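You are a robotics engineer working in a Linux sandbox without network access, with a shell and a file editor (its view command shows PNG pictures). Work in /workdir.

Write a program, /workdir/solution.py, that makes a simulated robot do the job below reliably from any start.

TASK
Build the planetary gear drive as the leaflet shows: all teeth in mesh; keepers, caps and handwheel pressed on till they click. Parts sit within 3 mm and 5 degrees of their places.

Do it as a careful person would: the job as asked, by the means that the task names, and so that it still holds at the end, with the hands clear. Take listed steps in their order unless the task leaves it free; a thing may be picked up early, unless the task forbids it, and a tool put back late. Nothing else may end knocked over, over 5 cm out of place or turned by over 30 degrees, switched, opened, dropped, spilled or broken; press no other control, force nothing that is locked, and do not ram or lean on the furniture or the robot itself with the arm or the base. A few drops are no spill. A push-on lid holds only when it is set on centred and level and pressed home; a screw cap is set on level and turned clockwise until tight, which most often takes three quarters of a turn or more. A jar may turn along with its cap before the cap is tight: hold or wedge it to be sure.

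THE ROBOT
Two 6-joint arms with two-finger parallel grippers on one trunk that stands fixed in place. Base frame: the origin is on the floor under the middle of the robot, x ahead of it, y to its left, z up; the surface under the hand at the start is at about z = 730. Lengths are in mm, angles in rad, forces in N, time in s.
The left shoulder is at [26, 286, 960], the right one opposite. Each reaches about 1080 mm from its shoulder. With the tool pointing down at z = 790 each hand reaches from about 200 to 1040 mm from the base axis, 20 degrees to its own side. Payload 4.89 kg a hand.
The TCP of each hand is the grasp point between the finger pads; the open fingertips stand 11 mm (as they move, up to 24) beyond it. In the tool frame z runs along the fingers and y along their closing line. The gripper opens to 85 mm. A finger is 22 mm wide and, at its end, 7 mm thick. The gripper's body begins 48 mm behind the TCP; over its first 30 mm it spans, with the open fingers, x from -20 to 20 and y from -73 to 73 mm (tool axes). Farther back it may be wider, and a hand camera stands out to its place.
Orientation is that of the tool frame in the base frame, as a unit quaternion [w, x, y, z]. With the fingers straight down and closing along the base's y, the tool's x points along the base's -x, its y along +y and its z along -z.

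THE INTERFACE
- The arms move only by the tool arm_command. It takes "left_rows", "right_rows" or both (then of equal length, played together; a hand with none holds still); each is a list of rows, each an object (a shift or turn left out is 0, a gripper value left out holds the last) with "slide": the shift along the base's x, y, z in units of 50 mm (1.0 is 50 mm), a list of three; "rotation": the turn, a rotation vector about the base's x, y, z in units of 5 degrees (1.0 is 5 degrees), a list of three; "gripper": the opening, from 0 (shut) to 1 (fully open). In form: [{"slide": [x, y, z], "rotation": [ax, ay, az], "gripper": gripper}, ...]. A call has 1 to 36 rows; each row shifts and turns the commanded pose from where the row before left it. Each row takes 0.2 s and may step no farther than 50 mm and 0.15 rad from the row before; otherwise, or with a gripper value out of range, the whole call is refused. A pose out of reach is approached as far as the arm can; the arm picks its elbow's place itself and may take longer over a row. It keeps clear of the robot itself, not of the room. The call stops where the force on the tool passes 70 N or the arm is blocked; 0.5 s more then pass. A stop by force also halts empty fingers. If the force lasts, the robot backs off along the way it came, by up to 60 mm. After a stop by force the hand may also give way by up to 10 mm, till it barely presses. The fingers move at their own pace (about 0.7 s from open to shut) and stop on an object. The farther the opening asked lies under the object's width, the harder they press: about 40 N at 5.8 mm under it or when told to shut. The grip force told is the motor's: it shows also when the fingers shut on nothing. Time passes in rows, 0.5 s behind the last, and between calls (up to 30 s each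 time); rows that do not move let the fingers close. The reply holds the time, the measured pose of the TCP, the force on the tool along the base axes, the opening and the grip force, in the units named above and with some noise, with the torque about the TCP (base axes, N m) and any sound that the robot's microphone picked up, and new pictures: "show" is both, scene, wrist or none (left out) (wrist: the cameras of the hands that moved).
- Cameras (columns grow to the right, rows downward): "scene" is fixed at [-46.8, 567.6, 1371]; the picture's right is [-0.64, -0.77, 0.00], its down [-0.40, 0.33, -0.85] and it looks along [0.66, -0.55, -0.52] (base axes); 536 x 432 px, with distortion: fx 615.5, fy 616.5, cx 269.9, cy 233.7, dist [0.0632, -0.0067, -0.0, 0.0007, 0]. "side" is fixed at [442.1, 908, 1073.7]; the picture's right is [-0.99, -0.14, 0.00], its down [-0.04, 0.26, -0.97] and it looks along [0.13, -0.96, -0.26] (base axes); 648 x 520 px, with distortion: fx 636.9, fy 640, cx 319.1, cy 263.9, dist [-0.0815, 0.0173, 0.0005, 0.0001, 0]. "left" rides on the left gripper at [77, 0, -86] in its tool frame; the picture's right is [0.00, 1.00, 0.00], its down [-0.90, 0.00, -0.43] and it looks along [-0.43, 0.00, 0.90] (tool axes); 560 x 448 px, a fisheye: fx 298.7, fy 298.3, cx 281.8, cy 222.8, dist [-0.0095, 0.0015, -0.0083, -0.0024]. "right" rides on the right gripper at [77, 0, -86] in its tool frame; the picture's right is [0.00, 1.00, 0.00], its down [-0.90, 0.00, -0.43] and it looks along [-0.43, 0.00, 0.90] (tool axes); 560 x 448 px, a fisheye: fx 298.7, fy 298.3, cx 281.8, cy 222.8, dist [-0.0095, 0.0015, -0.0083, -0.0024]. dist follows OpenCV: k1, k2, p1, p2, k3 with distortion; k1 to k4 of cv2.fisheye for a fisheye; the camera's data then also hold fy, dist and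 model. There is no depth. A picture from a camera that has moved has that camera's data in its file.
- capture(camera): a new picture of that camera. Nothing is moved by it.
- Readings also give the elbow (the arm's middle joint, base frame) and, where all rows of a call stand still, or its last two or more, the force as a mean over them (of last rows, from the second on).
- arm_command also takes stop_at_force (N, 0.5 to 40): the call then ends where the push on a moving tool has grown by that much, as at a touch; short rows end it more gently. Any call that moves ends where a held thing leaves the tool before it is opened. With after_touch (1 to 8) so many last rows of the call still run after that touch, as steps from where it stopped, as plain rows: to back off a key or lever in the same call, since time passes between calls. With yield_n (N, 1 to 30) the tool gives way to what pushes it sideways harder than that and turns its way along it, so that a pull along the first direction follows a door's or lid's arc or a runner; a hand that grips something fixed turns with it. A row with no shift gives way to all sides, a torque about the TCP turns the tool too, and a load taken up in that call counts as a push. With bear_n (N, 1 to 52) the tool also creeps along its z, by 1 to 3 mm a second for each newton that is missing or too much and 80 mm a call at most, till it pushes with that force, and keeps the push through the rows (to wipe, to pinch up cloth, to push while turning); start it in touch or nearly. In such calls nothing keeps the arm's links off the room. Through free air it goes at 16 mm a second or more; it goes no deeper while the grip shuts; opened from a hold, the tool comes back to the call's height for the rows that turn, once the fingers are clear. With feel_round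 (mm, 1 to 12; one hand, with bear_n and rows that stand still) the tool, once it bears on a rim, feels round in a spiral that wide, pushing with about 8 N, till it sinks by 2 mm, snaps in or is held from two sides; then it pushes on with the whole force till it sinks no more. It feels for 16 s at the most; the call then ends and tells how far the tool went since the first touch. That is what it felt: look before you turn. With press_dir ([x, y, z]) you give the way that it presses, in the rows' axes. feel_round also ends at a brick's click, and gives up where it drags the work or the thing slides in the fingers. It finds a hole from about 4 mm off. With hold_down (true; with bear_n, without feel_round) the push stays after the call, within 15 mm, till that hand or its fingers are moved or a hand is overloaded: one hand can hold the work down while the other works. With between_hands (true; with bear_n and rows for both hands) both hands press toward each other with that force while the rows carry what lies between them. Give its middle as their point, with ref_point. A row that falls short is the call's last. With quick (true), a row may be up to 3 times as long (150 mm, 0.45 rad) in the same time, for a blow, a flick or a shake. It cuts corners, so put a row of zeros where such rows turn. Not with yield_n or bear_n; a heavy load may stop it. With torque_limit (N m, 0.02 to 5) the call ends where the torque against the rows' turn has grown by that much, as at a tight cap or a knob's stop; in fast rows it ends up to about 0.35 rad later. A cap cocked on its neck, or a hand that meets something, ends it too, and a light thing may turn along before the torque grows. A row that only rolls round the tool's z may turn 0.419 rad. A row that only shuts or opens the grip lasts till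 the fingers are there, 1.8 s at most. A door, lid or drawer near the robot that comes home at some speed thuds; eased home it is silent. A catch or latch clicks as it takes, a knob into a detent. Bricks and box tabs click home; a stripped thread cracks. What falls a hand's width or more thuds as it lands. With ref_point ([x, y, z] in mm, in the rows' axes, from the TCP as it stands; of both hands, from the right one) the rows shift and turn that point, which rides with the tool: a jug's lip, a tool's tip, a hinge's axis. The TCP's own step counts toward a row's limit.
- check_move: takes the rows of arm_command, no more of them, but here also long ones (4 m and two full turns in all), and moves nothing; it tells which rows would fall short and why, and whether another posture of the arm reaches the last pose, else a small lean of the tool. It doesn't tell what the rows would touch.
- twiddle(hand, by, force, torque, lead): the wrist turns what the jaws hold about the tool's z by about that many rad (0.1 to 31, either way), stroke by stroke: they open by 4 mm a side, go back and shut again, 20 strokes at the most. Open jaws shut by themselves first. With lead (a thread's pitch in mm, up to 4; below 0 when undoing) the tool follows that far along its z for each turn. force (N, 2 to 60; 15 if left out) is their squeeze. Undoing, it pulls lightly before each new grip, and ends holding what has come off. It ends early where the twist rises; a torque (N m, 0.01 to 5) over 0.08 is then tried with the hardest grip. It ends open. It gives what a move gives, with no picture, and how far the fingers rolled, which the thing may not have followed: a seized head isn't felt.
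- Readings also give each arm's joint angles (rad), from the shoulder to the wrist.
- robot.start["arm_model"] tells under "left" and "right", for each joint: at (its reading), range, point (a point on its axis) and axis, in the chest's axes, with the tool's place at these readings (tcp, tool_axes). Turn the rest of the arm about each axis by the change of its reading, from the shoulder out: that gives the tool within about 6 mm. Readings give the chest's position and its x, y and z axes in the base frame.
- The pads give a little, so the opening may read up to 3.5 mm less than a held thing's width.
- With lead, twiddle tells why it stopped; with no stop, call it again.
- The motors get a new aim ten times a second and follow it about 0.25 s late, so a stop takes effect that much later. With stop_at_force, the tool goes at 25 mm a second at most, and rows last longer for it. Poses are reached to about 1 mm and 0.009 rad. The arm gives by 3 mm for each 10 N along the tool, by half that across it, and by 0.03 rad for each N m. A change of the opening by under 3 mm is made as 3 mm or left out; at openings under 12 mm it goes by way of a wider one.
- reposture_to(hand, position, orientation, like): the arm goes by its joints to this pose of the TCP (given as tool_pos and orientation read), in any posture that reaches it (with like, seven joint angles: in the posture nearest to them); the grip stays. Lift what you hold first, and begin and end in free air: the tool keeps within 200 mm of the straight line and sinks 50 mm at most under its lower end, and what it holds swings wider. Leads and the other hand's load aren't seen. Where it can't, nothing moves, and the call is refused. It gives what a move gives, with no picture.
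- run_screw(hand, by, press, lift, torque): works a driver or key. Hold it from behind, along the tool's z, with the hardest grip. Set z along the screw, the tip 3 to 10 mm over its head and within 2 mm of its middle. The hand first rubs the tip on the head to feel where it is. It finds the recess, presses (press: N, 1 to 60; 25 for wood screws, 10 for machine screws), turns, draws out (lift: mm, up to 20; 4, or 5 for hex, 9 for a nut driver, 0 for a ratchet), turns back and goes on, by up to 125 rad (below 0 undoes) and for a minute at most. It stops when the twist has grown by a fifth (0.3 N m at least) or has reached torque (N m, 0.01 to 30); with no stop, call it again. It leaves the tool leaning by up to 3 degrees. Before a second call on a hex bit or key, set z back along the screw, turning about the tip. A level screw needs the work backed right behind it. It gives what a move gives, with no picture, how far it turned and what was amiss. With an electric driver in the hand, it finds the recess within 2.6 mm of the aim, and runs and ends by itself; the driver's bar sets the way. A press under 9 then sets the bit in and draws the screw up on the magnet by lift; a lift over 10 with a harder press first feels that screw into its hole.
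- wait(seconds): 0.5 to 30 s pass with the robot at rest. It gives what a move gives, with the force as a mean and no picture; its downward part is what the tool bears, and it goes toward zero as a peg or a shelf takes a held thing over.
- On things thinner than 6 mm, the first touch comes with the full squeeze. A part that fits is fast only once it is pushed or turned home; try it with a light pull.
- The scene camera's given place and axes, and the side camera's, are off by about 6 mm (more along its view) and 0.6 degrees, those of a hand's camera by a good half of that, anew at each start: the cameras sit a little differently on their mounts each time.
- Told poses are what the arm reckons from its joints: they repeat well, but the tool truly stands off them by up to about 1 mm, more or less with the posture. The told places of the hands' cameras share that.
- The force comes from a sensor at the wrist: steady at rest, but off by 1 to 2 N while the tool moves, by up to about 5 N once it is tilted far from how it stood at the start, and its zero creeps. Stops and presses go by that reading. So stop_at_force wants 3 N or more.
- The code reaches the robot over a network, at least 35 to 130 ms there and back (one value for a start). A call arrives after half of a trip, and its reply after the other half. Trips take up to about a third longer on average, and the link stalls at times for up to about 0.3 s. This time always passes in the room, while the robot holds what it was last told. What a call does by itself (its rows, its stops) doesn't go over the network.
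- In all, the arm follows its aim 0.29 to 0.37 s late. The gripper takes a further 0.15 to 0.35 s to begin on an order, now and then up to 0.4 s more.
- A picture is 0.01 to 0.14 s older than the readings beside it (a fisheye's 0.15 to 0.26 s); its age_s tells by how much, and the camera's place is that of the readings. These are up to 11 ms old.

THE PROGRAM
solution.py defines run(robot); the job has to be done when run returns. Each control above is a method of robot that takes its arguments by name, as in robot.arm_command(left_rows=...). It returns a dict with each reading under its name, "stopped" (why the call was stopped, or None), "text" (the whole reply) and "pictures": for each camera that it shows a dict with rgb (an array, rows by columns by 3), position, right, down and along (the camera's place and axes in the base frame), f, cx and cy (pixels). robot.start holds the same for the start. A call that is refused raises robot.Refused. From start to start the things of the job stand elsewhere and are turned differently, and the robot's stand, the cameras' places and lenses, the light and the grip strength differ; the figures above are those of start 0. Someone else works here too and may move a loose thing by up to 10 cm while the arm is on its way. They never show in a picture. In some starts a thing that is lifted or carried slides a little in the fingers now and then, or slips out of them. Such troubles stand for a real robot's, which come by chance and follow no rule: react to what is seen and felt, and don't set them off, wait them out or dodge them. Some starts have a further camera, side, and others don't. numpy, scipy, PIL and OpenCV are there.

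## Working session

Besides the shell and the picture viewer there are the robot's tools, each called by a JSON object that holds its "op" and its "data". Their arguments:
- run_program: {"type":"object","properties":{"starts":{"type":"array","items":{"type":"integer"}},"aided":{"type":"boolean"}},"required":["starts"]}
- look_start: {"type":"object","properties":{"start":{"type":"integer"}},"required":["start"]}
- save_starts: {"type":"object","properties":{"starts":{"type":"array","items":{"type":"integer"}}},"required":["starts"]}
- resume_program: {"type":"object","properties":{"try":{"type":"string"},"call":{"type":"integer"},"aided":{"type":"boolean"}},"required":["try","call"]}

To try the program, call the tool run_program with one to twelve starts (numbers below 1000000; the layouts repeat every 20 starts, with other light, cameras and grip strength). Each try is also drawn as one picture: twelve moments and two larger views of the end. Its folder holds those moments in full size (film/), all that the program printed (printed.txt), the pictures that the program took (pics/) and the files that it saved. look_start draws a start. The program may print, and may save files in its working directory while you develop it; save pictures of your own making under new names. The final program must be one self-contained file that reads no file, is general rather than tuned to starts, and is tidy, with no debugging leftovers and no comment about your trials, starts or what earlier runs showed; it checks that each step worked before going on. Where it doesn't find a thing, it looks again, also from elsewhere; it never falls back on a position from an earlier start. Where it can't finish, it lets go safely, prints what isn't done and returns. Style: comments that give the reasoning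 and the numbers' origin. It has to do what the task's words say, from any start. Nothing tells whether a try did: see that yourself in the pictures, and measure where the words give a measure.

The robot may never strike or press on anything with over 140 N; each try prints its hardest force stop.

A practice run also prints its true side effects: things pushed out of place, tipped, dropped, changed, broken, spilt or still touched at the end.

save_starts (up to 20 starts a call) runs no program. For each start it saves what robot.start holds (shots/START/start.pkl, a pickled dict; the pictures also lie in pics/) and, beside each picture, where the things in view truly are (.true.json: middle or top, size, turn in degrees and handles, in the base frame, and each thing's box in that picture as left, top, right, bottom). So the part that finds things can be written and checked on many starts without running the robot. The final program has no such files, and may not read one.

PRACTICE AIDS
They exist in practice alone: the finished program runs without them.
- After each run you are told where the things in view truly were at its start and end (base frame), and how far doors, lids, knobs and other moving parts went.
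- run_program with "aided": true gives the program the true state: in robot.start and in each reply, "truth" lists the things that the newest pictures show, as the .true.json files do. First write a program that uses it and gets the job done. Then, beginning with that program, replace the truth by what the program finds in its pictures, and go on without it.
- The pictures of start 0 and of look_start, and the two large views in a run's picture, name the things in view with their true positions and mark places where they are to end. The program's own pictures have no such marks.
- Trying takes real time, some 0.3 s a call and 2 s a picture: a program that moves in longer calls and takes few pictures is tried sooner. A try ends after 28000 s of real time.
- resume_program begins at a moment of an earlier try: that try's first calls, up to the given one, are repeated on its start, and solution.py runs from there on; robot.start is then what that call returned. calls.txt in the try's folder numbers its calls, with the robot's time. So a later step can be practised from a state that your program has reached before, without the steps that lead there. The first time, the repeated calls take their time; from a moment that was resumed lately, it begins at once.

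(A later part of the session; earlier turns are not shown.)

{"op": "run_program", "data": {"starts": [160,161,162,163,164,165,166,167,168,169,170,171]}}

```text
start 160: the program ran to its end; ended at 635 s after 347 calls; force stops 0; side effects: none; picture: runs/055_start160/film.png
truly, at the start (base frame, mm): ball bearing middle [614.0, 181.0, 735.0], turned 120.0 degrees; ball bearing middle [763.0, -56.0, 735.0], turned -80.0 degrees; ball bearing middle [479.0, 104.0, 735.0], turned -42.0 degrees; ball bearing middle [447.0, -228.0, 735.0], turned -120.0 degrees; planet gear middle [589.0, -167.0, 736.0], turned 30.0 degrees; planet gear middle [793.0, 72.0, 736.0], turned 77.0 degrees; planet gear middle [716.0, 351.0, 736.0], turned 88.0 degrees; sun gear middle [503.0, 266.0, 747.0], turned 26.0 degrees; ring gear middle [743.0, 214.0, 736.0], turned -100.0 degrees; planet carrier middle [719.0, -325.0, 735.0], turned -110.0 degrees; pin cap middle [515.0, 40.0, 736.0], turned -169.0 degrees; pin cap middle [473.0, 13.0, 736.0], turned -160.0 degrees; pin cap middle [766.0, -233.0, 736.0], turned 82.0 degrees; ribbed handwheel middle [752.0, -167.0, 738.0], turned -95.0 degrees; ring keeper middle [620.0, -332.0, 740.0], turned -124.0 degrees; ring keeper middle [815.0, -216.0, 740.0], turned 174.0 degrees
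truly, at the end (base frame, mm): ball bearing middle [666.0, 10.0, 743.0], turned 119.0 degrees; ball bearing middle [605.0, -25.0, 743.0], turned -71.0 degrees; ball bearing middle [625.0, 10.0, 743.0], turned -38.0 degrees; ball bearing middle [605.0, 45.0, 743.0], turned -129.0 degrees; planet gear middle [605.0, 45.0, 744.0], turned 0.0 degrees; planet gear middle [605.0, -25.0, 744.0], turned 98.0 degrees; planet gear middle [666.0, 10.0, 744.0], turned 96.0 degrees; sun gear middle [624.0, 10.0, 755.0], turned 30.0 degrees; ring gear middle [626.0, 9.0, 744.0], turned -76.0 degrees; planet carrier middle [635.0, 10.0, 754.0], turned -90.0 degrees; pin cap middle [605.0, 45.0, 767.0], turned -170.0 degrees; pin cap middle [665.0, 10.0, 767.0], turned -159.0 degrees; pin cap middle [605.0, -25.0, 767.0], turned 81.0 degrees; ribbed handwheel middle [624.0, 10.0, 770.0], turned -92.0 degrees; ring keeper middle [625.0, 93.0, 749.0], turned -124.0 degrees; ring keeper middle [625.0, -73.0, 749.0], turned 174.0 degrees
The drive is built.

start 161: the program ran to its end; ended at 704 s after 380 calls; force stops 0; side effects: none; picture: runs/055_start161/film.png
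truly, at the start (base frame, mm): ball bearing middle [513.0, -186.0, 735.0], turned -128.0 degrees; ball bearing middle [664.0, -240.0, 735.0], turned 57.0 degrees; ball bearing middle [474.0, -284.0, 735.0], turned -63.0 degrees; ball bearing middle [410.0, -217.0, 735.0], turned 85.0 degrees; planet gear middle [294.0, 194.0, 736.0], turned -163.0 degrees; planet gear middle [333.0, 102.0, 736.0], turned 97.0 degrees; planet gear middle [510.0, 167.0, 736.0], turned 71.0 degrees; sun gear middle [656.0, 159.0, 747.0], turned -122.0 degrees; ring gear middle [691.0, 322.0, 736.0], turned -101.0 degrees; planet carrier middle [729.0, -58.0, 735.0], turned 179.0 degrees; pin cap middle [536.0, -269.0, 736.0], turned 118.0 degrees; pin cap middle [803.0, -250.0, 736.0], turned -54.0 degrees; pin cap middle [415.0, 112.0, 736.0], turned -138.0 degrees; ribbed handwheel middle [601.0, -151.0, 738.0], turned -119.0 degrees; ring keeper middle [594.0, -280.0, 740.0], turned 64.0 degrees; ring keeper middle [447.0, -17.0, 740.0], turned -142.0 degrees
truly, at the end (base frame, mm): ball bearing middle [555.0, -25.0, 743.0], turned -126.0 degrees; ball bearing middle [615.0, 11.0, 743.0], turned 58.0 degrees; ball bearing middle [575.0, 10.0, 743.0], turned -63.0 degrees; ball bearing middle [555.0, 45.0, 743.0], turned 72.0 degrees; planet gear middle [615.0, 11.0, 744.0], turned -166.0 degrees; planet gear middle [554.0, -24.0, 744.0], turned 117.0 degrees; planet gear middle [555.0, 45.0, 744.0], turned 25.0 degrees; sun gear middle [576.0, 10.0, 755.0], turned -119.0 degrees; ring gear middle [574.0, 11.0, 744.0], turned -77.0 degrees; planet carrier middle [570.0, 1.0, 754.0], turned 150.0 degrees; pin cap middle [616.0, 11.0, 767.0], turned 118.0 degrees; pin cap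 middle [555.0, -25.0, 767.0], turned -63.0 degrees; pin cap middle [555.0, 45.0, 767.0], turned -139.0 degrees; ribbed handwheel middle [576.0, 10.0, 770.0], turned -122.0 degrees; ring keeper middle [575.0, 93.0, 749.0], turned 63.0 degrees; ring keeper middle [575.0, -73.0, 749.0], turned -142.0 degrees
Step 12: the carrier slid in the fingers.
The drive is built.

start 162: the program ran to its end; ended at 656 s after 349 calls; force stops 0; side effects: none; picture: runs/055_start162/film.png
truly, at the start (base frame, mm): ball bearing middle [781.0, -62.0, 735.0], turned 33.0 degrees; ball bearing middle [772.0, -13.0, 735.0], turned -8.0 degrees; ball bearing middle [604.0, -222.0, 735.0], turned -132.0 degrees; ball bearing middle [636.0, -140.0, 735.0], turned -150.0 degrees; planet gear middle [387.0, 35.0, 736.0], turned -47.0 degrees; planet gear middle [442.0, -135.0, 736.0], turned -80.0 degrees; planet gear middle [575.0, 211.0, 736.0], turned 47.0 degrees; sun gear middle [316.0, 117.0, 747.0], turned 136.0 degrees; ring gear middle [766.0, 225.0, 736.0], turned -90.0 degrees; planet carrier middle [785.0, 91.0, 735.0], turned -6.0 degrees; pin cap middle [469.0, -359.0, 736.0], turned -159.0 degrees; pin cap middle [680.0, -146.0, 736.0], turned 34.0 degrees; pin cap middle [508.0, -230.0, 736.0], turned -72.0 degrees; ribbed handwheel middle [770.0, -167.0, 738.0], turned 171.0 degrees; ring keeper middle [691.0, -189.0, 740.0], turned 69.0 degrees; ring keeper middle [761.0, -241.0, 740.0], turned 93.0 degrees
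truly, at the end (base frame, mm): ball bearing middle [606.0, -25.0, 743.0], turned 42.0 degrees; ball bearing middle [605.0, 45.0, 743.0], turned -18.0 degrees; ball bearing middle [666.0, 10.0, 743.0], turned -131.0 degrees; ball bearing middle [625.0, 10.0, 743.0], turned -150.0 degrees; planet gear middle [605.0, 44.0, 744.0], turned -71.0 degrees; planet gear middle [666.0, 9.0, 744.0], turned -72.0 degrees; planet gear middle [606.0, -25.0, 744.0], turned 73.0 degrees; sun gear middle [625.0, 9.0, 755.0], turned 150.0 degrees; ring gear middle [626.0, 9.0, 744.0], turned -59.0 degrees; planet carrier middle [621.0, 19.0, 754.0], turned 30.0 degrees; pin cap middle [605.0, 45.0, 767.0], turned -159.0 degrees; pin cap middle [666.0, 10.0, 767.0], turned 34.0 degrees; pin cap middle [605.0, -25.0, 767.0], turned -72.0 degrees; ribbed handwheel middle [625.0, 9.0, 770.0], turned 163.0 degrees; ring keeper middle [625.0, 93.0, 749.0], turned 69.0 degrees; ring keeper middle [625.0, -73.0, 749.0], turned 93.0 degrees
The drive is built.

start 163: the program ran to its end; ended at 645 s after 338 calls; force stops 0; side effects: none; picture: runs/055_start163/film.png
truly, at the start (base frame, mm): ball bearing middle [614.0, 175.0, 735.0], turned -1.0 degrees; ball bearing middle [656.0, -128.0, 735.0], turned -48.0 degrees; ball bearing middle [492.0, -117.0, 735.0], turned 101.0 degrees; ball bearing middle [450.0, -180.0, 735.0], turned -157.0 degrees; planet gear middle [451.0, -36.0, 736.0], turned -47.0 degrees; planet gear middle [504.0, 246.0, 736.0], turned 107.0 degrees; planet gear middle [591.0, 284.0, 736.0], turned 126.0 degrees; sun gear middle [387.0, 89.0, 747.0], turned 99.0 degrees; ring gear middle [732.0, 251.0, 736.0], turned -94.0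 degrees; planet carrier middle [787.0, -83.0, 735.0], turned -180.0 degrees; pin cap middle [550.0, -196.0, 736.0], turned 50.0 degrees; pin cap middle [727.0, -229.0, 736.0], turned -17.0 degrees; pin cap middle [706.0, -273.0, 736.0], turned 7.0 degrees; ribbed handwheel middle [801.0, -212.0, 738.0], turned -86.0 degrees; ring keeper middle [452.0, 53.0, 740.0], turned -110.0 degrees; ring keeper middle [639.0, -211.0, 740.0], turned 21.0 degrees
truly, at the end (base frame, mm): ball bearing middle [605.0, -26.0, 743.0], turned 8.0 degrees; ball bearing middle [666.0, 10.0, 743.0], turned -47.0 degrees; ball bearing middle [626.0, 9.0, 743.0], turned 101.0 degrees; ball bearing middle [605.0, 44.0, 743.0], turned -168.0 degrees; planet gear middle [606.0, 44.0, 744.0], turned -73.0 degrees; planet gear middle [666.0, 10.0, 744.0], turned 95.0 degrees; planet gear middle [605.0, -25.0, 744.0], turned 142.0 degrees; sun gear middle [625.0, 9.0, 755.0], turned 91.0 degrees; ring gear middle [626.0, 10.0, 744.0], turned -120.0 degrees; planet carrier middle [621.0, 1.0, 754.0], turned 150.0 degrees; pin cap middle [605.0, -25.0, 767.0], turned 50.0 degrees; pin cap middle [605.0, 45.0, 767.0], turned -18.0 degrees; pin cap middle [666.0, 10.0, 767.0], turned 7.0 degrees; ribbed handwheel middle [625.0, 9.0, 770.0], turned -92.0 degrees; ring keeper middle [625.0, -73.0, 749.0], turned -110.0 degrees; ring keeper middle [625.0, 93.0, 749.0], turned 22.0 degrees
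The drive is built.

start 164: the program ran to its end; ended at 682 s after 363 calls; force stops 0; side effects: none; picture: runs/055_start164/film.png
truly, at the start (base frame, mm): ball bearing middle [447.0, -16.0, 735.0], turned -76.0 degrees; ball bearing middle [553.0, -147.0, 735.0], turned 38.0 degrees; ball bearing middle [699.0, -25.0, 735.0], turned -8.0 degrees; ball bearing middle [570.0, -259.0, 735.0], turned -23.0 degrees; planet gear middle [548.0, 168.0, 736.0], turned 70.0 degrees; planet gear middle [529.0, 266.0, 736.0], turned 118.0 degrees; planet gear middle [739.0, 45.0, 736.0], turned 126.0 degrees; sun gear middle [733.0, 353.0, 747.0], turned -59.0 degrees; ring gear middle [708.0, 220.0, 736.0], turned -94.0 degrees; planet carrier middle [732.0, -209.0, 735.0], turned 89.0 degrees; pin cap middle [591.0, -312.0, 736.0], turned -120.0 degrees; pin cap middle [686.0, -315.0, 736.0], turned -167.0 degrees; pin cap middle [732.0, -71.0, 736.0], turned -180.0 degrees; ribbed handwheel middle [507.0, -415.0, 738.0], turned -99.0 degrees; ring keeper middle [520.0, -318.0, 740.0], turned 1.0 degrees; ring keeper middle [497.0, -182.0, 740.0], turned 136.0 degrees
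truly, at the end (base frame, mm): ball bearing middle [616.0, 10.0, 743.0], turned -77.0 degrees; ball bearing middle [556.0, 46.0, 743.0], turned 28.0 degrees; ball bearing middle [555.0, -25.0, 743.0], turned 1.0 degrees; ball bearing middle [576.0, 11.0, 743.0], turned -36.0 degrees; planet gear middle [555.0, -25.0, 744.0], turned 95.0 degrees; planet gear middle [556.0, 46.0, 744.0], turned 94.0 degrees; planet gear middle [616.0, 11.0, 744.0], turned 119.0 degrees; sun gear middle [576.0, 11.0, 755.0], turned -58.0 degrees; ring gear middle [577.0, 10.0, 744.0], turned -121.0 degrees; planet carrier middle [571.0, 19.0, 754.0], turned 30.0 degrees; pin cap middle [555.0, 46.0, 767.0], turned -120.0 degrees; pin cap middle [555.0, -25.0, 767.0], turned -167.0 degrees; pin cap middle [616.0, 10.0, 767.0], turned 180.0 degrees; ribbed handwheel middle [576.0, 11.0, 770.0], turned -106.0 degrees; ring keeper middle [576.0, 93.0, 749.0], turned 1.0 degrees; ring keeper middle [576.0, -73.0, 749.0], turned 137.0 degrees
Step 1: the bearing is no longer where it was seen.
The drive is built.

start 165: the program ran to its end; ended at 622 s after 346 calls; force stops 0; side effects: none; picture: runs/055_start165/film.png
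truly, at the start (base frame, mm): ball bearing middle [442.0, 50.0, 735.0], turned -158.0 degrees; ball bearing middle [546.0, -361.0, 735.0], turned -44.0 degrees; ball bearing middle [430.0, -425.0, 735.0], turned 77.0 degrees; ball bearing middle [569.0, -199.0, 735.0], turned 95.0 degrees; planet gear middle [432.0, 208.0, 736.0], turned -14.0 degrees; planet gear middle [557.0, 316.0, 736.0], turned 60.0 degrees; planet gear middle [501.0, -93.0, 736.0], turned -172.0 degrees; sun gear middle [798.0, 102.0, 747.0], turned -131.0 degrees; ring gear middle [724.0, 256.0, 736.0], turned 43.0 degrees; planet carrier middle [778.0, -287.0, 735.0], turned -97.0 degrees; pin cap middle [427.0, -115.0, 736.0], turned 37.0 degrees; pin cap middle [613.0, -205.0, 736.0], turned -72.0 degrees; pin cap middle [670.0, -247.0, 736.0], turned 13.0 degrees; ribbed handwheel middle [570.0, -292.0, 738.0], turned -143.0 degrees; ring keeper middle [812.0, -168.0, 740.0], turned 144.0 degrees; ring keeper middle [755.0, -183.0, 740.0], turned 159.0 degrees
truly, at the end (base frame, mm): ball bearing middle [625.0, -40.0, 743.0], turned -158.0 degrees; ball bearing middle [666.0, -40.0, 743.0], turned -45.0 degrees; ball bearing middle [605.0, -75.0, 743.0], turned 88.0 degrees; ball bearing middle [605.0, -5.0, 743.0], turned 86.0 degrees; planet gear middle [666.0, -40.0, 744.0], turned -23.0 degrees; planet gear middle [605.0, -5.0, 744.0], turned 49.0 degrees; planet gear middle [605.0, -75.0, 744.0], turned -141.0 degrees; sun gear middle [625.0, -40.0, 755.0], turned -121.0 degrees; ring gear middle [626.0, -41.0, 744.0], turned 69.0 degrees; planet carrier middle [635.0, -39.0, 754.0], turned -90.0 degrees; pin cap middle [605.0, -75.0, 767.0], turned 37.0 degrees; pin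 cap middle [665.0, -40.0, 767.0], turned -73.0 degrees; pin cap middle [605.0, -5.0, 767.0], turned 12.0 degrees; ribbed handwheel middle [625.0, -40.0, 770.0], turned -136.0 degrees; ring keeper middle [625.0, -123.0, 749.0], turned 144.0 degrees; ring keeper middle [625.0, 43.0, 749.0], turned 159.0 degrees
The drive is built.

start 166: the program ran to its end; ended at 624 s after 344 calls; force stops 0; side effects: none; picture: runs/055_start166/film.png
truly, at the start (base frame, mm): ball bearing middle [465.0, -126.0, 735.0], turned 116.0 degrees; ball bearing middle [577.0, -356.0, 735.0], turned -91.0 degrees; ball bearing middle [778.0, -314.0, 735.0], turned 62.0 degrees; ball bearing middle [595.0, -272.0, 735.0], turned 23.0 degrees; planet gear middle [733.0, 353.0, 736.0], turned 67.0 degrees; planet gear middle [649.0, 392.0, 736.0], turned -107.0 degrees; planet gear middle [551.0, 223.0, 736.0], turned -103.0 degrees; sun gear middle [462.0, -64.0, 747.0], turned 145.0 degrees; ring gear middle [766.0, 225.0, 736.0], turned -90.0 degrees; planet carrier middle [691.0, -312.0, 735.0], turned 20.0 degrees; pin cap middle [434.0, 22.0, 736.0], turned 132.0 degrees; pin cap middle [784.0, 16.0, 736.0], turned 124.0 degrees; pin cap middle [735.0, -149.0, 736.0], turned 156.0 degrees; ribbed handwheel middle [625.0, -433.0, 738.0], turned 48.0 degrees; ring keeper middle [492.0, 15.0, 740.0], turned 25.0 degrees; ring keeper middle [762.0, 117.0, 740.0], turned -87.0 degrees
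truly, at the end (base frame, mm): ball bearing middle [625.0, 10.0, 743.0], turned 116.0 degrees; ball bearing middle [606.0, 45.0, 743.0], turned -101.0 degrees; ball bearing middle [605.0, -25.0, 743.0], turned 73.0 degrees; ball bearing middle [666.0, 10.0, 743.0], turned 23.0 degrees; planet gear middle [666.0, 10.0, 744.0], turned 73.0 degrees; planet gear middle [605.0, -25.0, 744.0], turned -96.0 degrees; planet gear middle [605.0, 44.0, 744.0], turned -120.0 degrees; sun gear middle [625.0, 10.0, 755.0], turned 149.0 degrees; ring gear middle [625.0, 10.0, 744.0], turned -111.0 degrees; planet carrier middle [621.0, 19.0, 754.0], turned 30.0 degrees; pin cap middle [666.0, 10.0, 767.0], turned 132.0 degrees; pin cap middle [605.0, 45.0, 767.0], turned 125.0 degrees; pin cap middle [605.0, -25.0, 767.0], turned 156.0 degrees; ribbed handwheel middle [625.0, 10.0, 770.0], turned 43.0 degrees; ring keeper middle [626.0, -73.0, 749.0], turned 26.0 degrees; ring keeper middle [625.0, 93.0, 749.0], turned -87.0 degrees
The drive is built.

start 167: the program ran to its end; ended at 639 s after 350 calls; force stops 0; side effects: none; picture: runs/055_start167/film.png
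truly, at the start (base frame, mm): ball bearing middle [367.0, -313.0, 735.0], turned -48.0 degrees; ball bearing middle [687.0, 30.0, 735.0], turned -93.0 degrees; ball bearing middle [413.0, -212.0, 735.0], turned 13.0 degrees; ball bearing middle [608.0, -370.0, 735.0], turned -163.0 degrees; planet gear middle [527.0, 286.0, 736.0], turned -7.0 degrees; planet gear middle [354.0, 254.0, 736.0], turned 161.0 degrees; planet gear middle [362.0, 105.0, 736.0], turned 132.0 degrees; sun gear middle [377.0, 351.0, 747.0], turned -5.0 degrees; ring gear middle [673.0, 277.0, 736.0], turned 32.0 degrees; planet carrier middle [666.0, -195.0, 735.0], turned -47.0 degrees; pin cap middle [328.0, -240.0, 736.0], turned 82.0 degrees; pin cap middle [556.0, -245.0, 736.0], turned -119.0 degrees; pin cap middle [542.0, -132.0, 736.0], turned -155.0 degrees; ribbed handwheel middle [481.0, -245.0, 738.0], turned -141.0 degrees; ring keeper middle [744.0, 66.0, 740.0], turned 56.0 degrees; ring keeper middle [484.0, -174.0, 740.0], turned -46.0 degrees
truly, at the end (base frame, mm): ball bearing middle [616.0, 10.0, 743.0], turned -47.0 degrees; ball bearing middle [555.0, -25.0, 743.0], turned -82.0 degrees; ball bearing middle [575.0, 10.0, 743.0], turned 12.0 degrees; ball bearing middle [555.0, 45.0, 743.0], turned -173.0 degrees; planet gear middle [616.0, 10.0, 744.0], turned -1.0 degrees; planet gear middle [555.0, 45.0, 744.0], turned 144.0 degrees; planet gear middle [555.0, -25.0, 744.0], turned 144.0 degrees; sun gear middle [575.0, 10.0, 755.0], turned 0.0 degrees; ring gear middle [575.0, 10.0, 744.0], turned 60.0 degrees; planet carrier middle [585.0, 10.0, 754.0], turned -90.0 degrees; pin cap middle [555.0, -25.0, 767.0], turned 82.0 degrees; pin cap middle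 [555.0, 45.0, 767.0], turned -119.0 degrees; pin cap middle [615.0, 10.0, 767.0], turned -155.0 degrees; ribbed handwheel middle [575.0, 10.0, 770.0], turned -136.0 degrees; ring keeper middle [575.0, -73.0, 749.0], turned 56.0 degrees; ring keeper middle [575.0, 93.0, 749.0], turned -46.0 degrees
The drive is built.

start 168: the program ran to its end; ended at 773 s after 418 calls; force stops 0; side effects: none; picture: runs/055_start168/film.png
truly, at the start (base frame, mm): ball bearing middle [505.0, -298.0, 735.0], turned 115.0 degrees; ball bearing middle [875.0, -226.0, 735.0], turned -148.0 degrees; ball bearing middle [802.0, -152.0, 735.0], turned 151.0 degrees; ball bearing middle [829.0, -250.0, 735.0], turned -51.0 degrees; planet gear middle [621.0, 213.0, 736.0], turned 78.0 degrees; planet gear middle [673.0, 351.0, 736.0], turned -135.0 degrees; planet gear middle [581.0, 93.0, 736.0], turned 39.0 degrees; sun gear middle [894.0, 65.0, 747.0], turned -90.0 degrees; ring gear middle [842.0, 282.0, 736.0], turned 80.0 degrees; planet carrier middle [623.0, -206.0, 735.0], turned 179.0 degrees; pin cap middle [836.0, 132.0, 736.0], turned -9.0 degrees; pin cap middle [831.0, -334.0, 736.0], turned 170.0 degrees; pin cap middle [548.0, -90.0, 736.0], turned 128.0 degrees; ribbed handwheel middle [704.0, -379.0, 738.0], turned -50.0 degrees; ring keeper middle [745.0, -169.0, 740.0], turned 170.0 degrees; ring keeper middle [571.0, -2.0, 740.0], turned 6.0 degrees
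truly, at the end (base frame, mm): ball bearing middle [726.0, 10.0, 743.0], turned 114.0 degrees; ball bearing middle [705.0, -25.0, 743.0], turned -139.0 degrees; ball bearing middle [705.0, 45.0, 743.0], turned 142.0 degrees; ball bearing middle [766.0, 10.0, 743.0], turned -52.0 degrees; planet gear middle [706.0, 45.0, 744.0], turned 48.0 degrees; planet gear middle [766.0, 10.0, 744.0], turned -143.0 degrees; planet gear middle [706.0, -25.0, 744.0], turned 72.0 degrees; sun gear middle [726.0, 10.0, 755.0], turned -90.0 degrees; ring gear middle [725.0, 10.0, 744.0], turned 103.0 degrees; planet carrier middle [721.0, 1.0, 754.0], turned 150.0 degrees; pin cap middle [705.0, -25.0, 767.0], turned -9.0 degrees; pin cap middle [766.0, 10.0, 767.0], turned 170.0 degrees; pin cap middle [705.0, 45.0, 767.0], turned 128.0 degrees; ribbed handwheel middle [726.0, 10.0, 770.0], turned -61.0 degrees; ring keeper middle [725.0, 93.0, 749.0], turned 170.0 degrees; ring keeper middle [725.0, -73.0, 749.0], turned 6.0 degrees
Step 5: the planet is no longer where it was seen.
Step 6: the planet slid in the fingers.
Step 16: the right arm: stopped in row 9 (right hand): the held thing left the tool; the commanded pose is now the measured one.
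The drive is built.

start 169: the program ran to its end; ended at 650 s after 360 calls; force stops 0; side effects: none; picture: runs/055_start169/film.png
truly, at the start (base frame, mm): ball bearing middle [770.0, -17.0, 735.0], turned -91.0 degrees; ball bearing middle [475.0, 36.0, 735.0], turned 33.0 degrees; ball bearing middle [623.0, -365.0, 735.0], turned 91.0 degrees; ball bearing middle [460.0, -320.0, 735.0], turned 165.0 degrees; planet gear middle [784.0, 54.0, 736.0], turned -160.0 degrees; planet gear middle [477.0, 211.0, 736.0], turned 31.0 degrees; planet gear middle [544.0, 368.0, 736.0], turned -15.0 degrees; sun gear middle [482.0, 96.0, 747.0], turned -113.0 degrees; ring gear middle [746.0, 222.0, 736.0], turned -92.0 degrees; planet carrier middle [770.0, -139.0, 735.0], turned -89.0 degrees; pin cap middle [518.0, -207.0, 736.0], turned -58.0 degrees; pin cap middle [691.0, -260.0, 736.0], turned -18.0 degrees; pin cap middle [470.0, -281.0, 736.0], turned 14.0 degrees; ribbed handwheel middle [593.0, -212.0, 738.0], turned -54.0 degrees; ring keeper middle [820.0, -57.0, 740.0], turned 117.0 degrees; ring keeper middle [771.0, -244.0, 740.0], turned -172.0 degrees
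truly, at the end (base frame, mm): ball bearing middle [605.0, -25.0, 743.0], turned -80.0 degrees; ball bearing middle [666.0, 10.0, 743.0], turned 33.0 degrees; ball bearing middle [605.0, 45.0, 743.0], turned 82.0 degrees; ball bearing middle [626.0, 10.0, 743.0], turned 173.0 degrees; planet gear middle [605.0, 45.0, 744.0], turned 167.0 degrees; planet gear middle [605.0, -25.0, 744.0], turned 48.0 degrees; planet gear middle [667.0, 10.0, 744.0], turned -24.0 degrees; sun gear middle [626.0, 10.0, 755.0], turned -120.0 degrees; ring gear middle [626.0, 10.0, 744.0], turned -120.0 degrees; planet carrier middle [636.0, 10.0, 754.0], turned -90.0 degrees; pin cap middle [605.0, -26.0, 767.0], turned -58.0 degrees; pin cap middle [605.0, 45.0, 767.0], turned -19.0 degrees; pin cap middle [666.0, 10.0, 767.0], turned 14.0 degrees; ribbed handwheel middle [626.0, 10.0, 770.0], turned -46.0 degrees; ring keeper middle [625.0, 93.0, 749.0], turned 117.0 degrees; ring keeper middle [625.0, -73.0, 749.0], turned -171.0 degrees
Step 1: the fingers closed to 13 mm on the bearing.
The drive is built.

start 170: the program ran to its end; ended at 643 s after 349 calls; force stops 0; side effects: none; picture: runs/055_start170/film.png
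truly, at the start (base frame, mm): ball bearing middle [883.0, -69.0, 735.0], turned -127.0 degrees; ball bearing middle [480.0, -333.0, 735.0], turned -142.0 degrees; ball bearing middle [481.0, -75.0, 735.0], turned 17.0 degrees; ball bearing middle [671.0, -343.0, 735.0], turned 36.0 degrees; planet gear middle [695.0, 235.0, 736.0], turned 146.0 degrees; planet gear middle [595.0, 39.0, 736.0], turned -143.0 degrees; planet gear middle [682.0, 99.0, 736.0], turned -156.0 degrees; sun gear middle [886.0, -147.0, 747.0], turned -158.0 degrees; ring gear middle [866.0, 125.0, 736.0], turned -90.0 degrees; planet carrier middle [824.0, -266.0, 735.0], turned 1.0 degrees; pin cap middle [902.0, -244.0, 736.0], turned 51.0 degrees; pin cap middle [572.0, -498.0, 736.0], turned 77.0 degrees; pin cap middle [631.0, -434.0, 736.0], turned -35.0 degrees; ribbed handwheel middle [761.0, -491.0, 738.0], turned 14.0 degrees; ring keeper middle [752.0, 55.0, 740.0], turned 99.0 degrees; ring keeper middle [923.0, -338.0, 740.0], turned 140.0 degrees
truly, at the end (base frame, mm): ball bearing middle [704.0, -125.0, 743.0], turned -116.0 degrees; ball bearing middle [725.0, -90.0, 743.0], turned -142.0 degrees; ball bearing middle [704.0, -55.0, 743.0], turned 7.0 degrees; ball bearing middle [765.0, -90.0, 743.0], turned 35.0 degrees; planet gear middle [765.0, -90.0, 744.0], turned 143.0 degrees; planet gear middle [704.0, -55.0, 744.0], turned -168.0 degrees; planet gear middle [704.0, -125.0, 744.0], turned -120.0 degrees; sun gear middle [724.0, -90.0, 755.0], turned -149.0 degrees; ring gear middle [725.0, -90.0, 744.0], turned -112.0 degrees; planet carrier middle [720.0, -81.0, 754.0], turned 30.0 degrees; pin cap middle [765.0, -90.0, 767.0], turned 51.0 degrees; pin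 cap middle [704.0, -125.0, 767.0], turned 77.0 degrees; pin cap middle [704.0, -55.0, 767.0], turned -35.0 degrees; ribbed handwheel middle [724.0, -90.0, 770.0], turned 13.0 degrees; ring keeper middle [725.0, -7.0, 749.0], turned 100.0 degrees; ring keeper middle [725.0, -173.0, 749.0], turned 140.0 degrees
The drive is built.

start 171: the program ran to its end; ended at 639 s after 345 calls; force stops 0; side effects: none; picture: runs/055_start171/film.png
truly, at the start (base frame, mm): ball bearing middle [813.0, -283.0, 735.0], turned -147.0 degrees; ball bearing middle [741.0, -212.0, 735.0], turned -21.0 degrees; ball bearing middle [698.0, -134.0, 735.0], turned 90.0 degrees; ball bearing middle [495.0, -115.0, 735.0], turned -60.0 degrees; planet gear middle [638.0, 336.0, 736.0], turned 119.0 degrees; planet gear middle [630.0, 221.0, 736.0], turned 135.0 degrees; planet gear middle [393.0, 141.0, 736.0], turned 142.0 degrees; sun gear middle [801.0, 45.0, 747.0], turned -141.0 degrees; ring gear middle [776.0, 306.0, 736.0], turned 0.0 degrees; planet carrier middle [778.0, -129.0, 735.0], turned 9.0 degrees; pin cap middle [563.0, -234.0, 736.0], turned -106.0 degrees; pin cap middle [520.0, 0.0, 736.0], turned -83.0 degrees; pin cap middle [747.0, -385.0, 736.0], turned 48.0 degrees; ribbed handwheel middle [726.0, -311.0, 738.0], turned -93.0 degrees; ring keeper middle [609.0, -154.0, 740.0], turned 37.0 degrees; ring keeper middle [427.0, -394.0, 740.0], turned -85.0 degrees
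truly, at the end (base frame, mm): ball bearing middle [605.0, -25.0, 743.0], turned -135.0 degrees; ball bearing middle [605.0, 45.0, 743.0], turned -31.0 degrees; ball bearing middle [666.0, 10.0, 743.0], turned 140.0 degrees; ball bearing middle [626.0, 10.0, 743.0], turned -61.0 degrees; planet gear middle [605.0, -25.0, 744.0], turned 143.0 degrees; planet gear middle [605.0, 45.0, 744.0], turned 119.0 degrees; planet gear middle [666.0, 10.0, 744.0], turned 144.0 degrees; sun gear middle [626.0, 10.0, 755.0], turned -149.0 degrees; ring gear middle [626.0, 10.0, 744.0], turned -26.0 degrees; planet carrier middle [621.0, 19.0, 754.0], turned 30.0 degrees; pin cap middle [605.0, 45.0, 767.0], turned -107.0 degrees; pin cap middle [666.0, 10.0, 767.0], turned -83.0 degrees; pin cap middle [605.0, -25.0, 767.0], turned 48.0 degrees; ribbed handwheel middle [626.0, 10.0, 770.0], turned -91.0 degrees; ring keeper middle [625.0, 93.0, 749.0], turned 37.0 degrees; ring keeper middle [626.0, -73.0, 749.0], turned -85.0 degrees
The drive is built.
```

View /workdir/runs/055_start168/film.png

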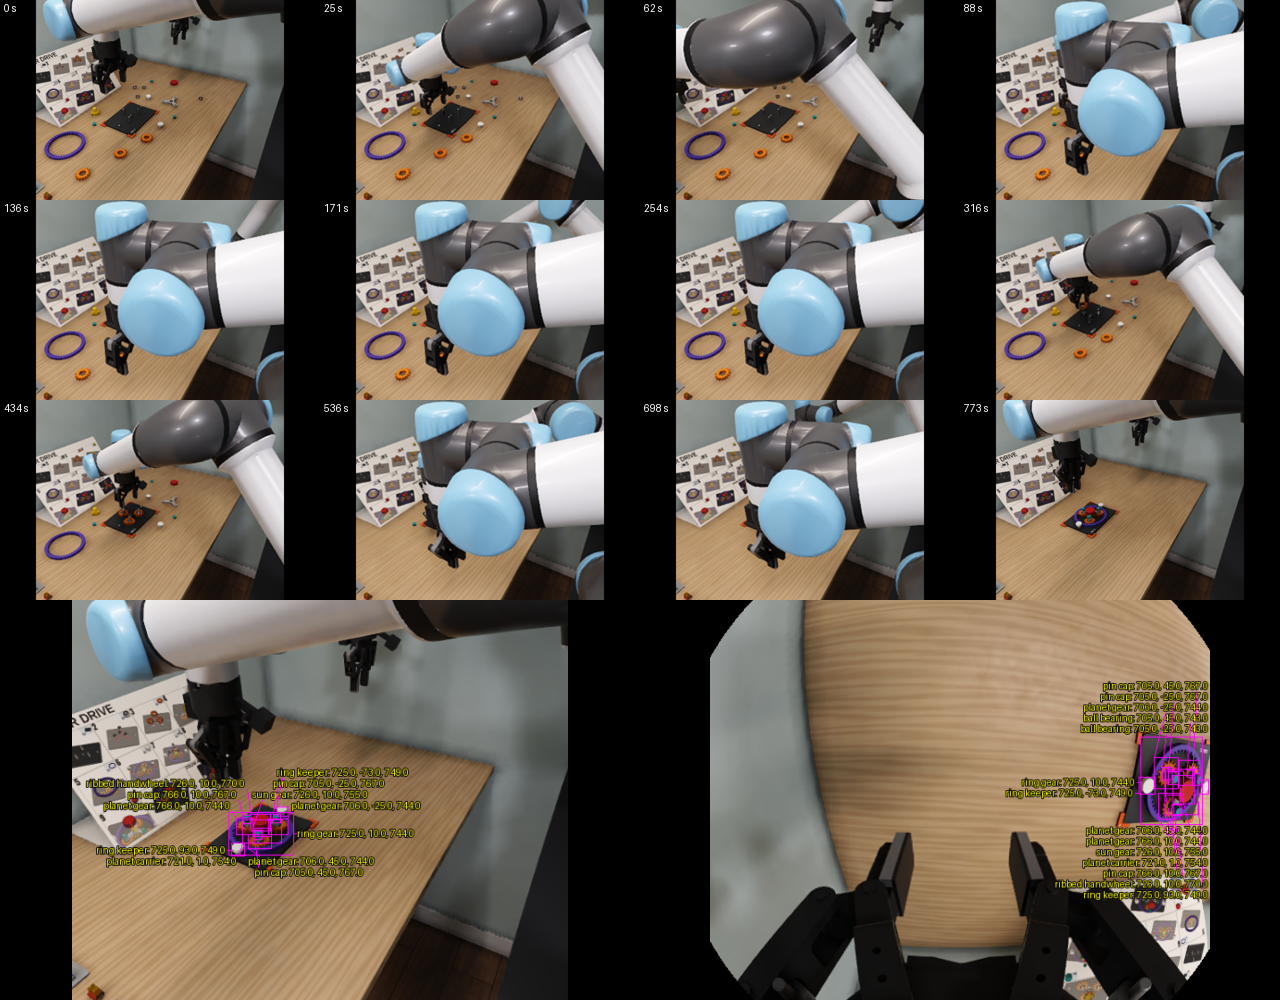

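```bash
cd /workdir && ls runs/055_start168 runs/055_start168/film && python3 - <<'E'
import cv2,numpy as np,glob
ims=[]
for s in range(160,172):
    fs=sorted(glob.glob('/workdir/runs/055_start%d/pics/*.png'%s))
    fs=[f for f in fs if f.endswith(('left.png','right.png'))]
    im=cv2.imread(fs[-1])[20:300,110:450]
    cv2.putText(im,str(s),(5,20),0,0.7,(0,255,255),2); ims.append(im)
cv2.imwrite('/workdir/v/a.png',np.vstack([np.hstack(ims[i:i+4]) for i in range(0,12,4)]))
E
```

```text
runs/055_start168:
calls.txt
film
film.png
pics
printed.txt
solution.py

runs/055_start168/film:
00_0s.png
01_25s.png
02_62s.png
03_88s.png
04_136s.png
05_171s.png
06_254s.png
07_316s.png
08_434s.png
09_536s.png
10_698s.png
11_773s.png
```

View /workdir/v/a.png

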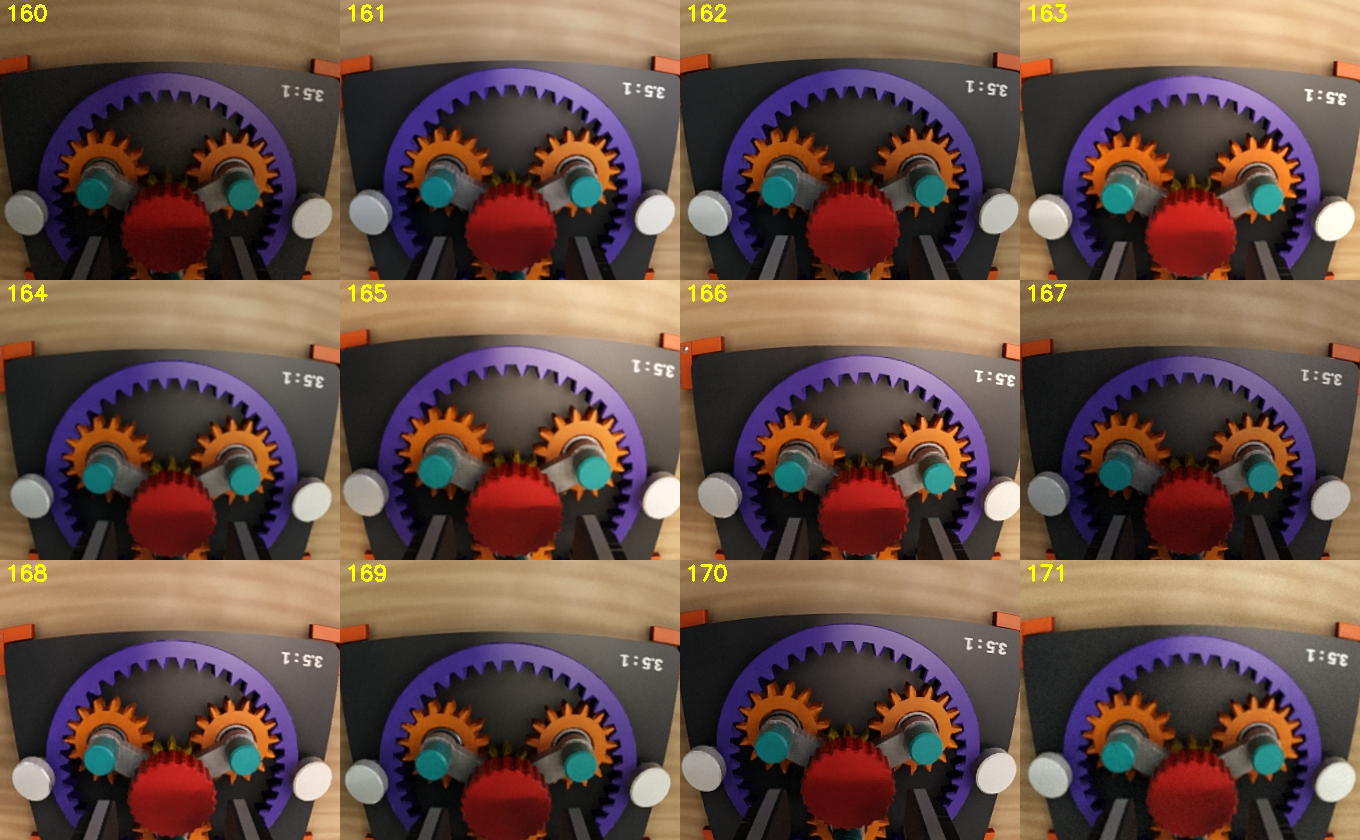

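```bash
cd /workdir && python3 - <<'E'
import cv2,numpy as np,glob,os
rows=[]
def pics(s): return [f for f in sorted(glob.glob('/workdir/runs/055_start%d/pics/*.png'%s)) if f.endswith(('left.png','right.png')) and not os.path.basename(f).startswith('000')]
for s,a in ((164,26),(169,26)):
    ims=[]
    for f in pics(s)[a:a+4]:
        im=cv2.resize(cv2.imread(f),(350,280)); cv2.putText(im,'%d %s'%(s,os.path.basename(f)),(5,20),0,0.6,(0,255,255),2); ims.append(im)
    rows.append(np.hstack(ims))
ims=[]
for f in pics(168)[-16:-8]:
    im=cv2.resize(cv2.imread(f),(350,280)); cv2.putText(im,'168 %s'%os.path.basename(f),(5,20),0,0.6,(0,255,255),2); ims.append(im)
rows+= [np.hstack(ims[:4]),np.hstack(ims[4:])]
cv2.imwrite('/workdir/v/a.png',np.vstack(rows))
E
cmp solution.py keep/final_055.py && cmp solution.py runs/055_start171/solution.py && echo same
```

```text
same
```

View /workdir/v/a.png

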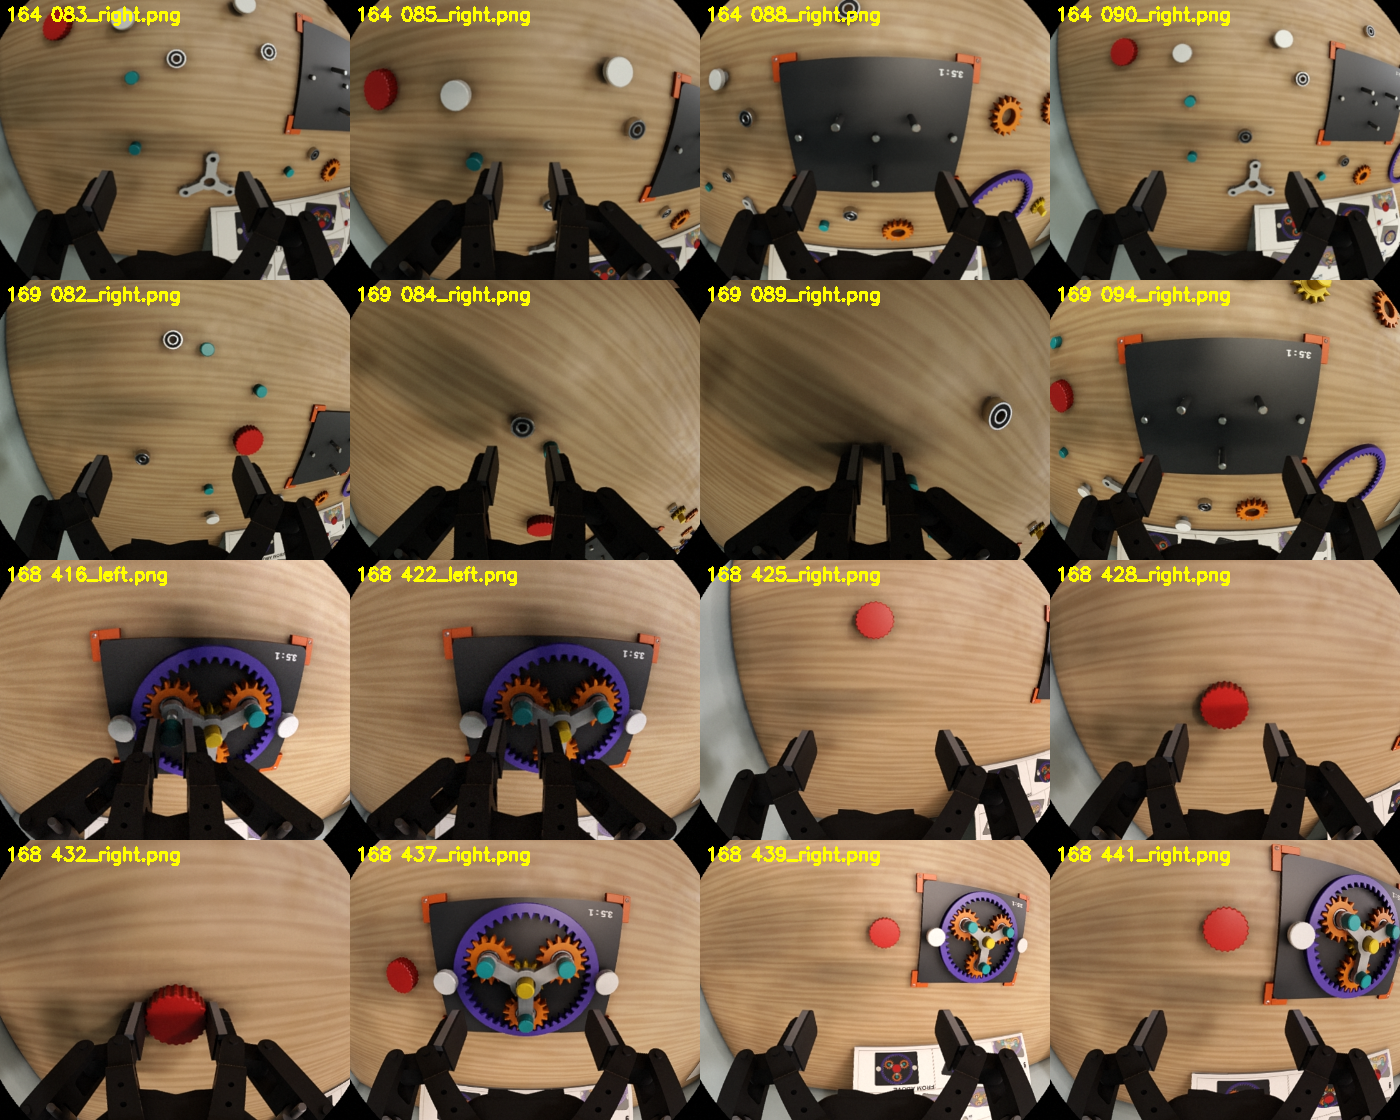

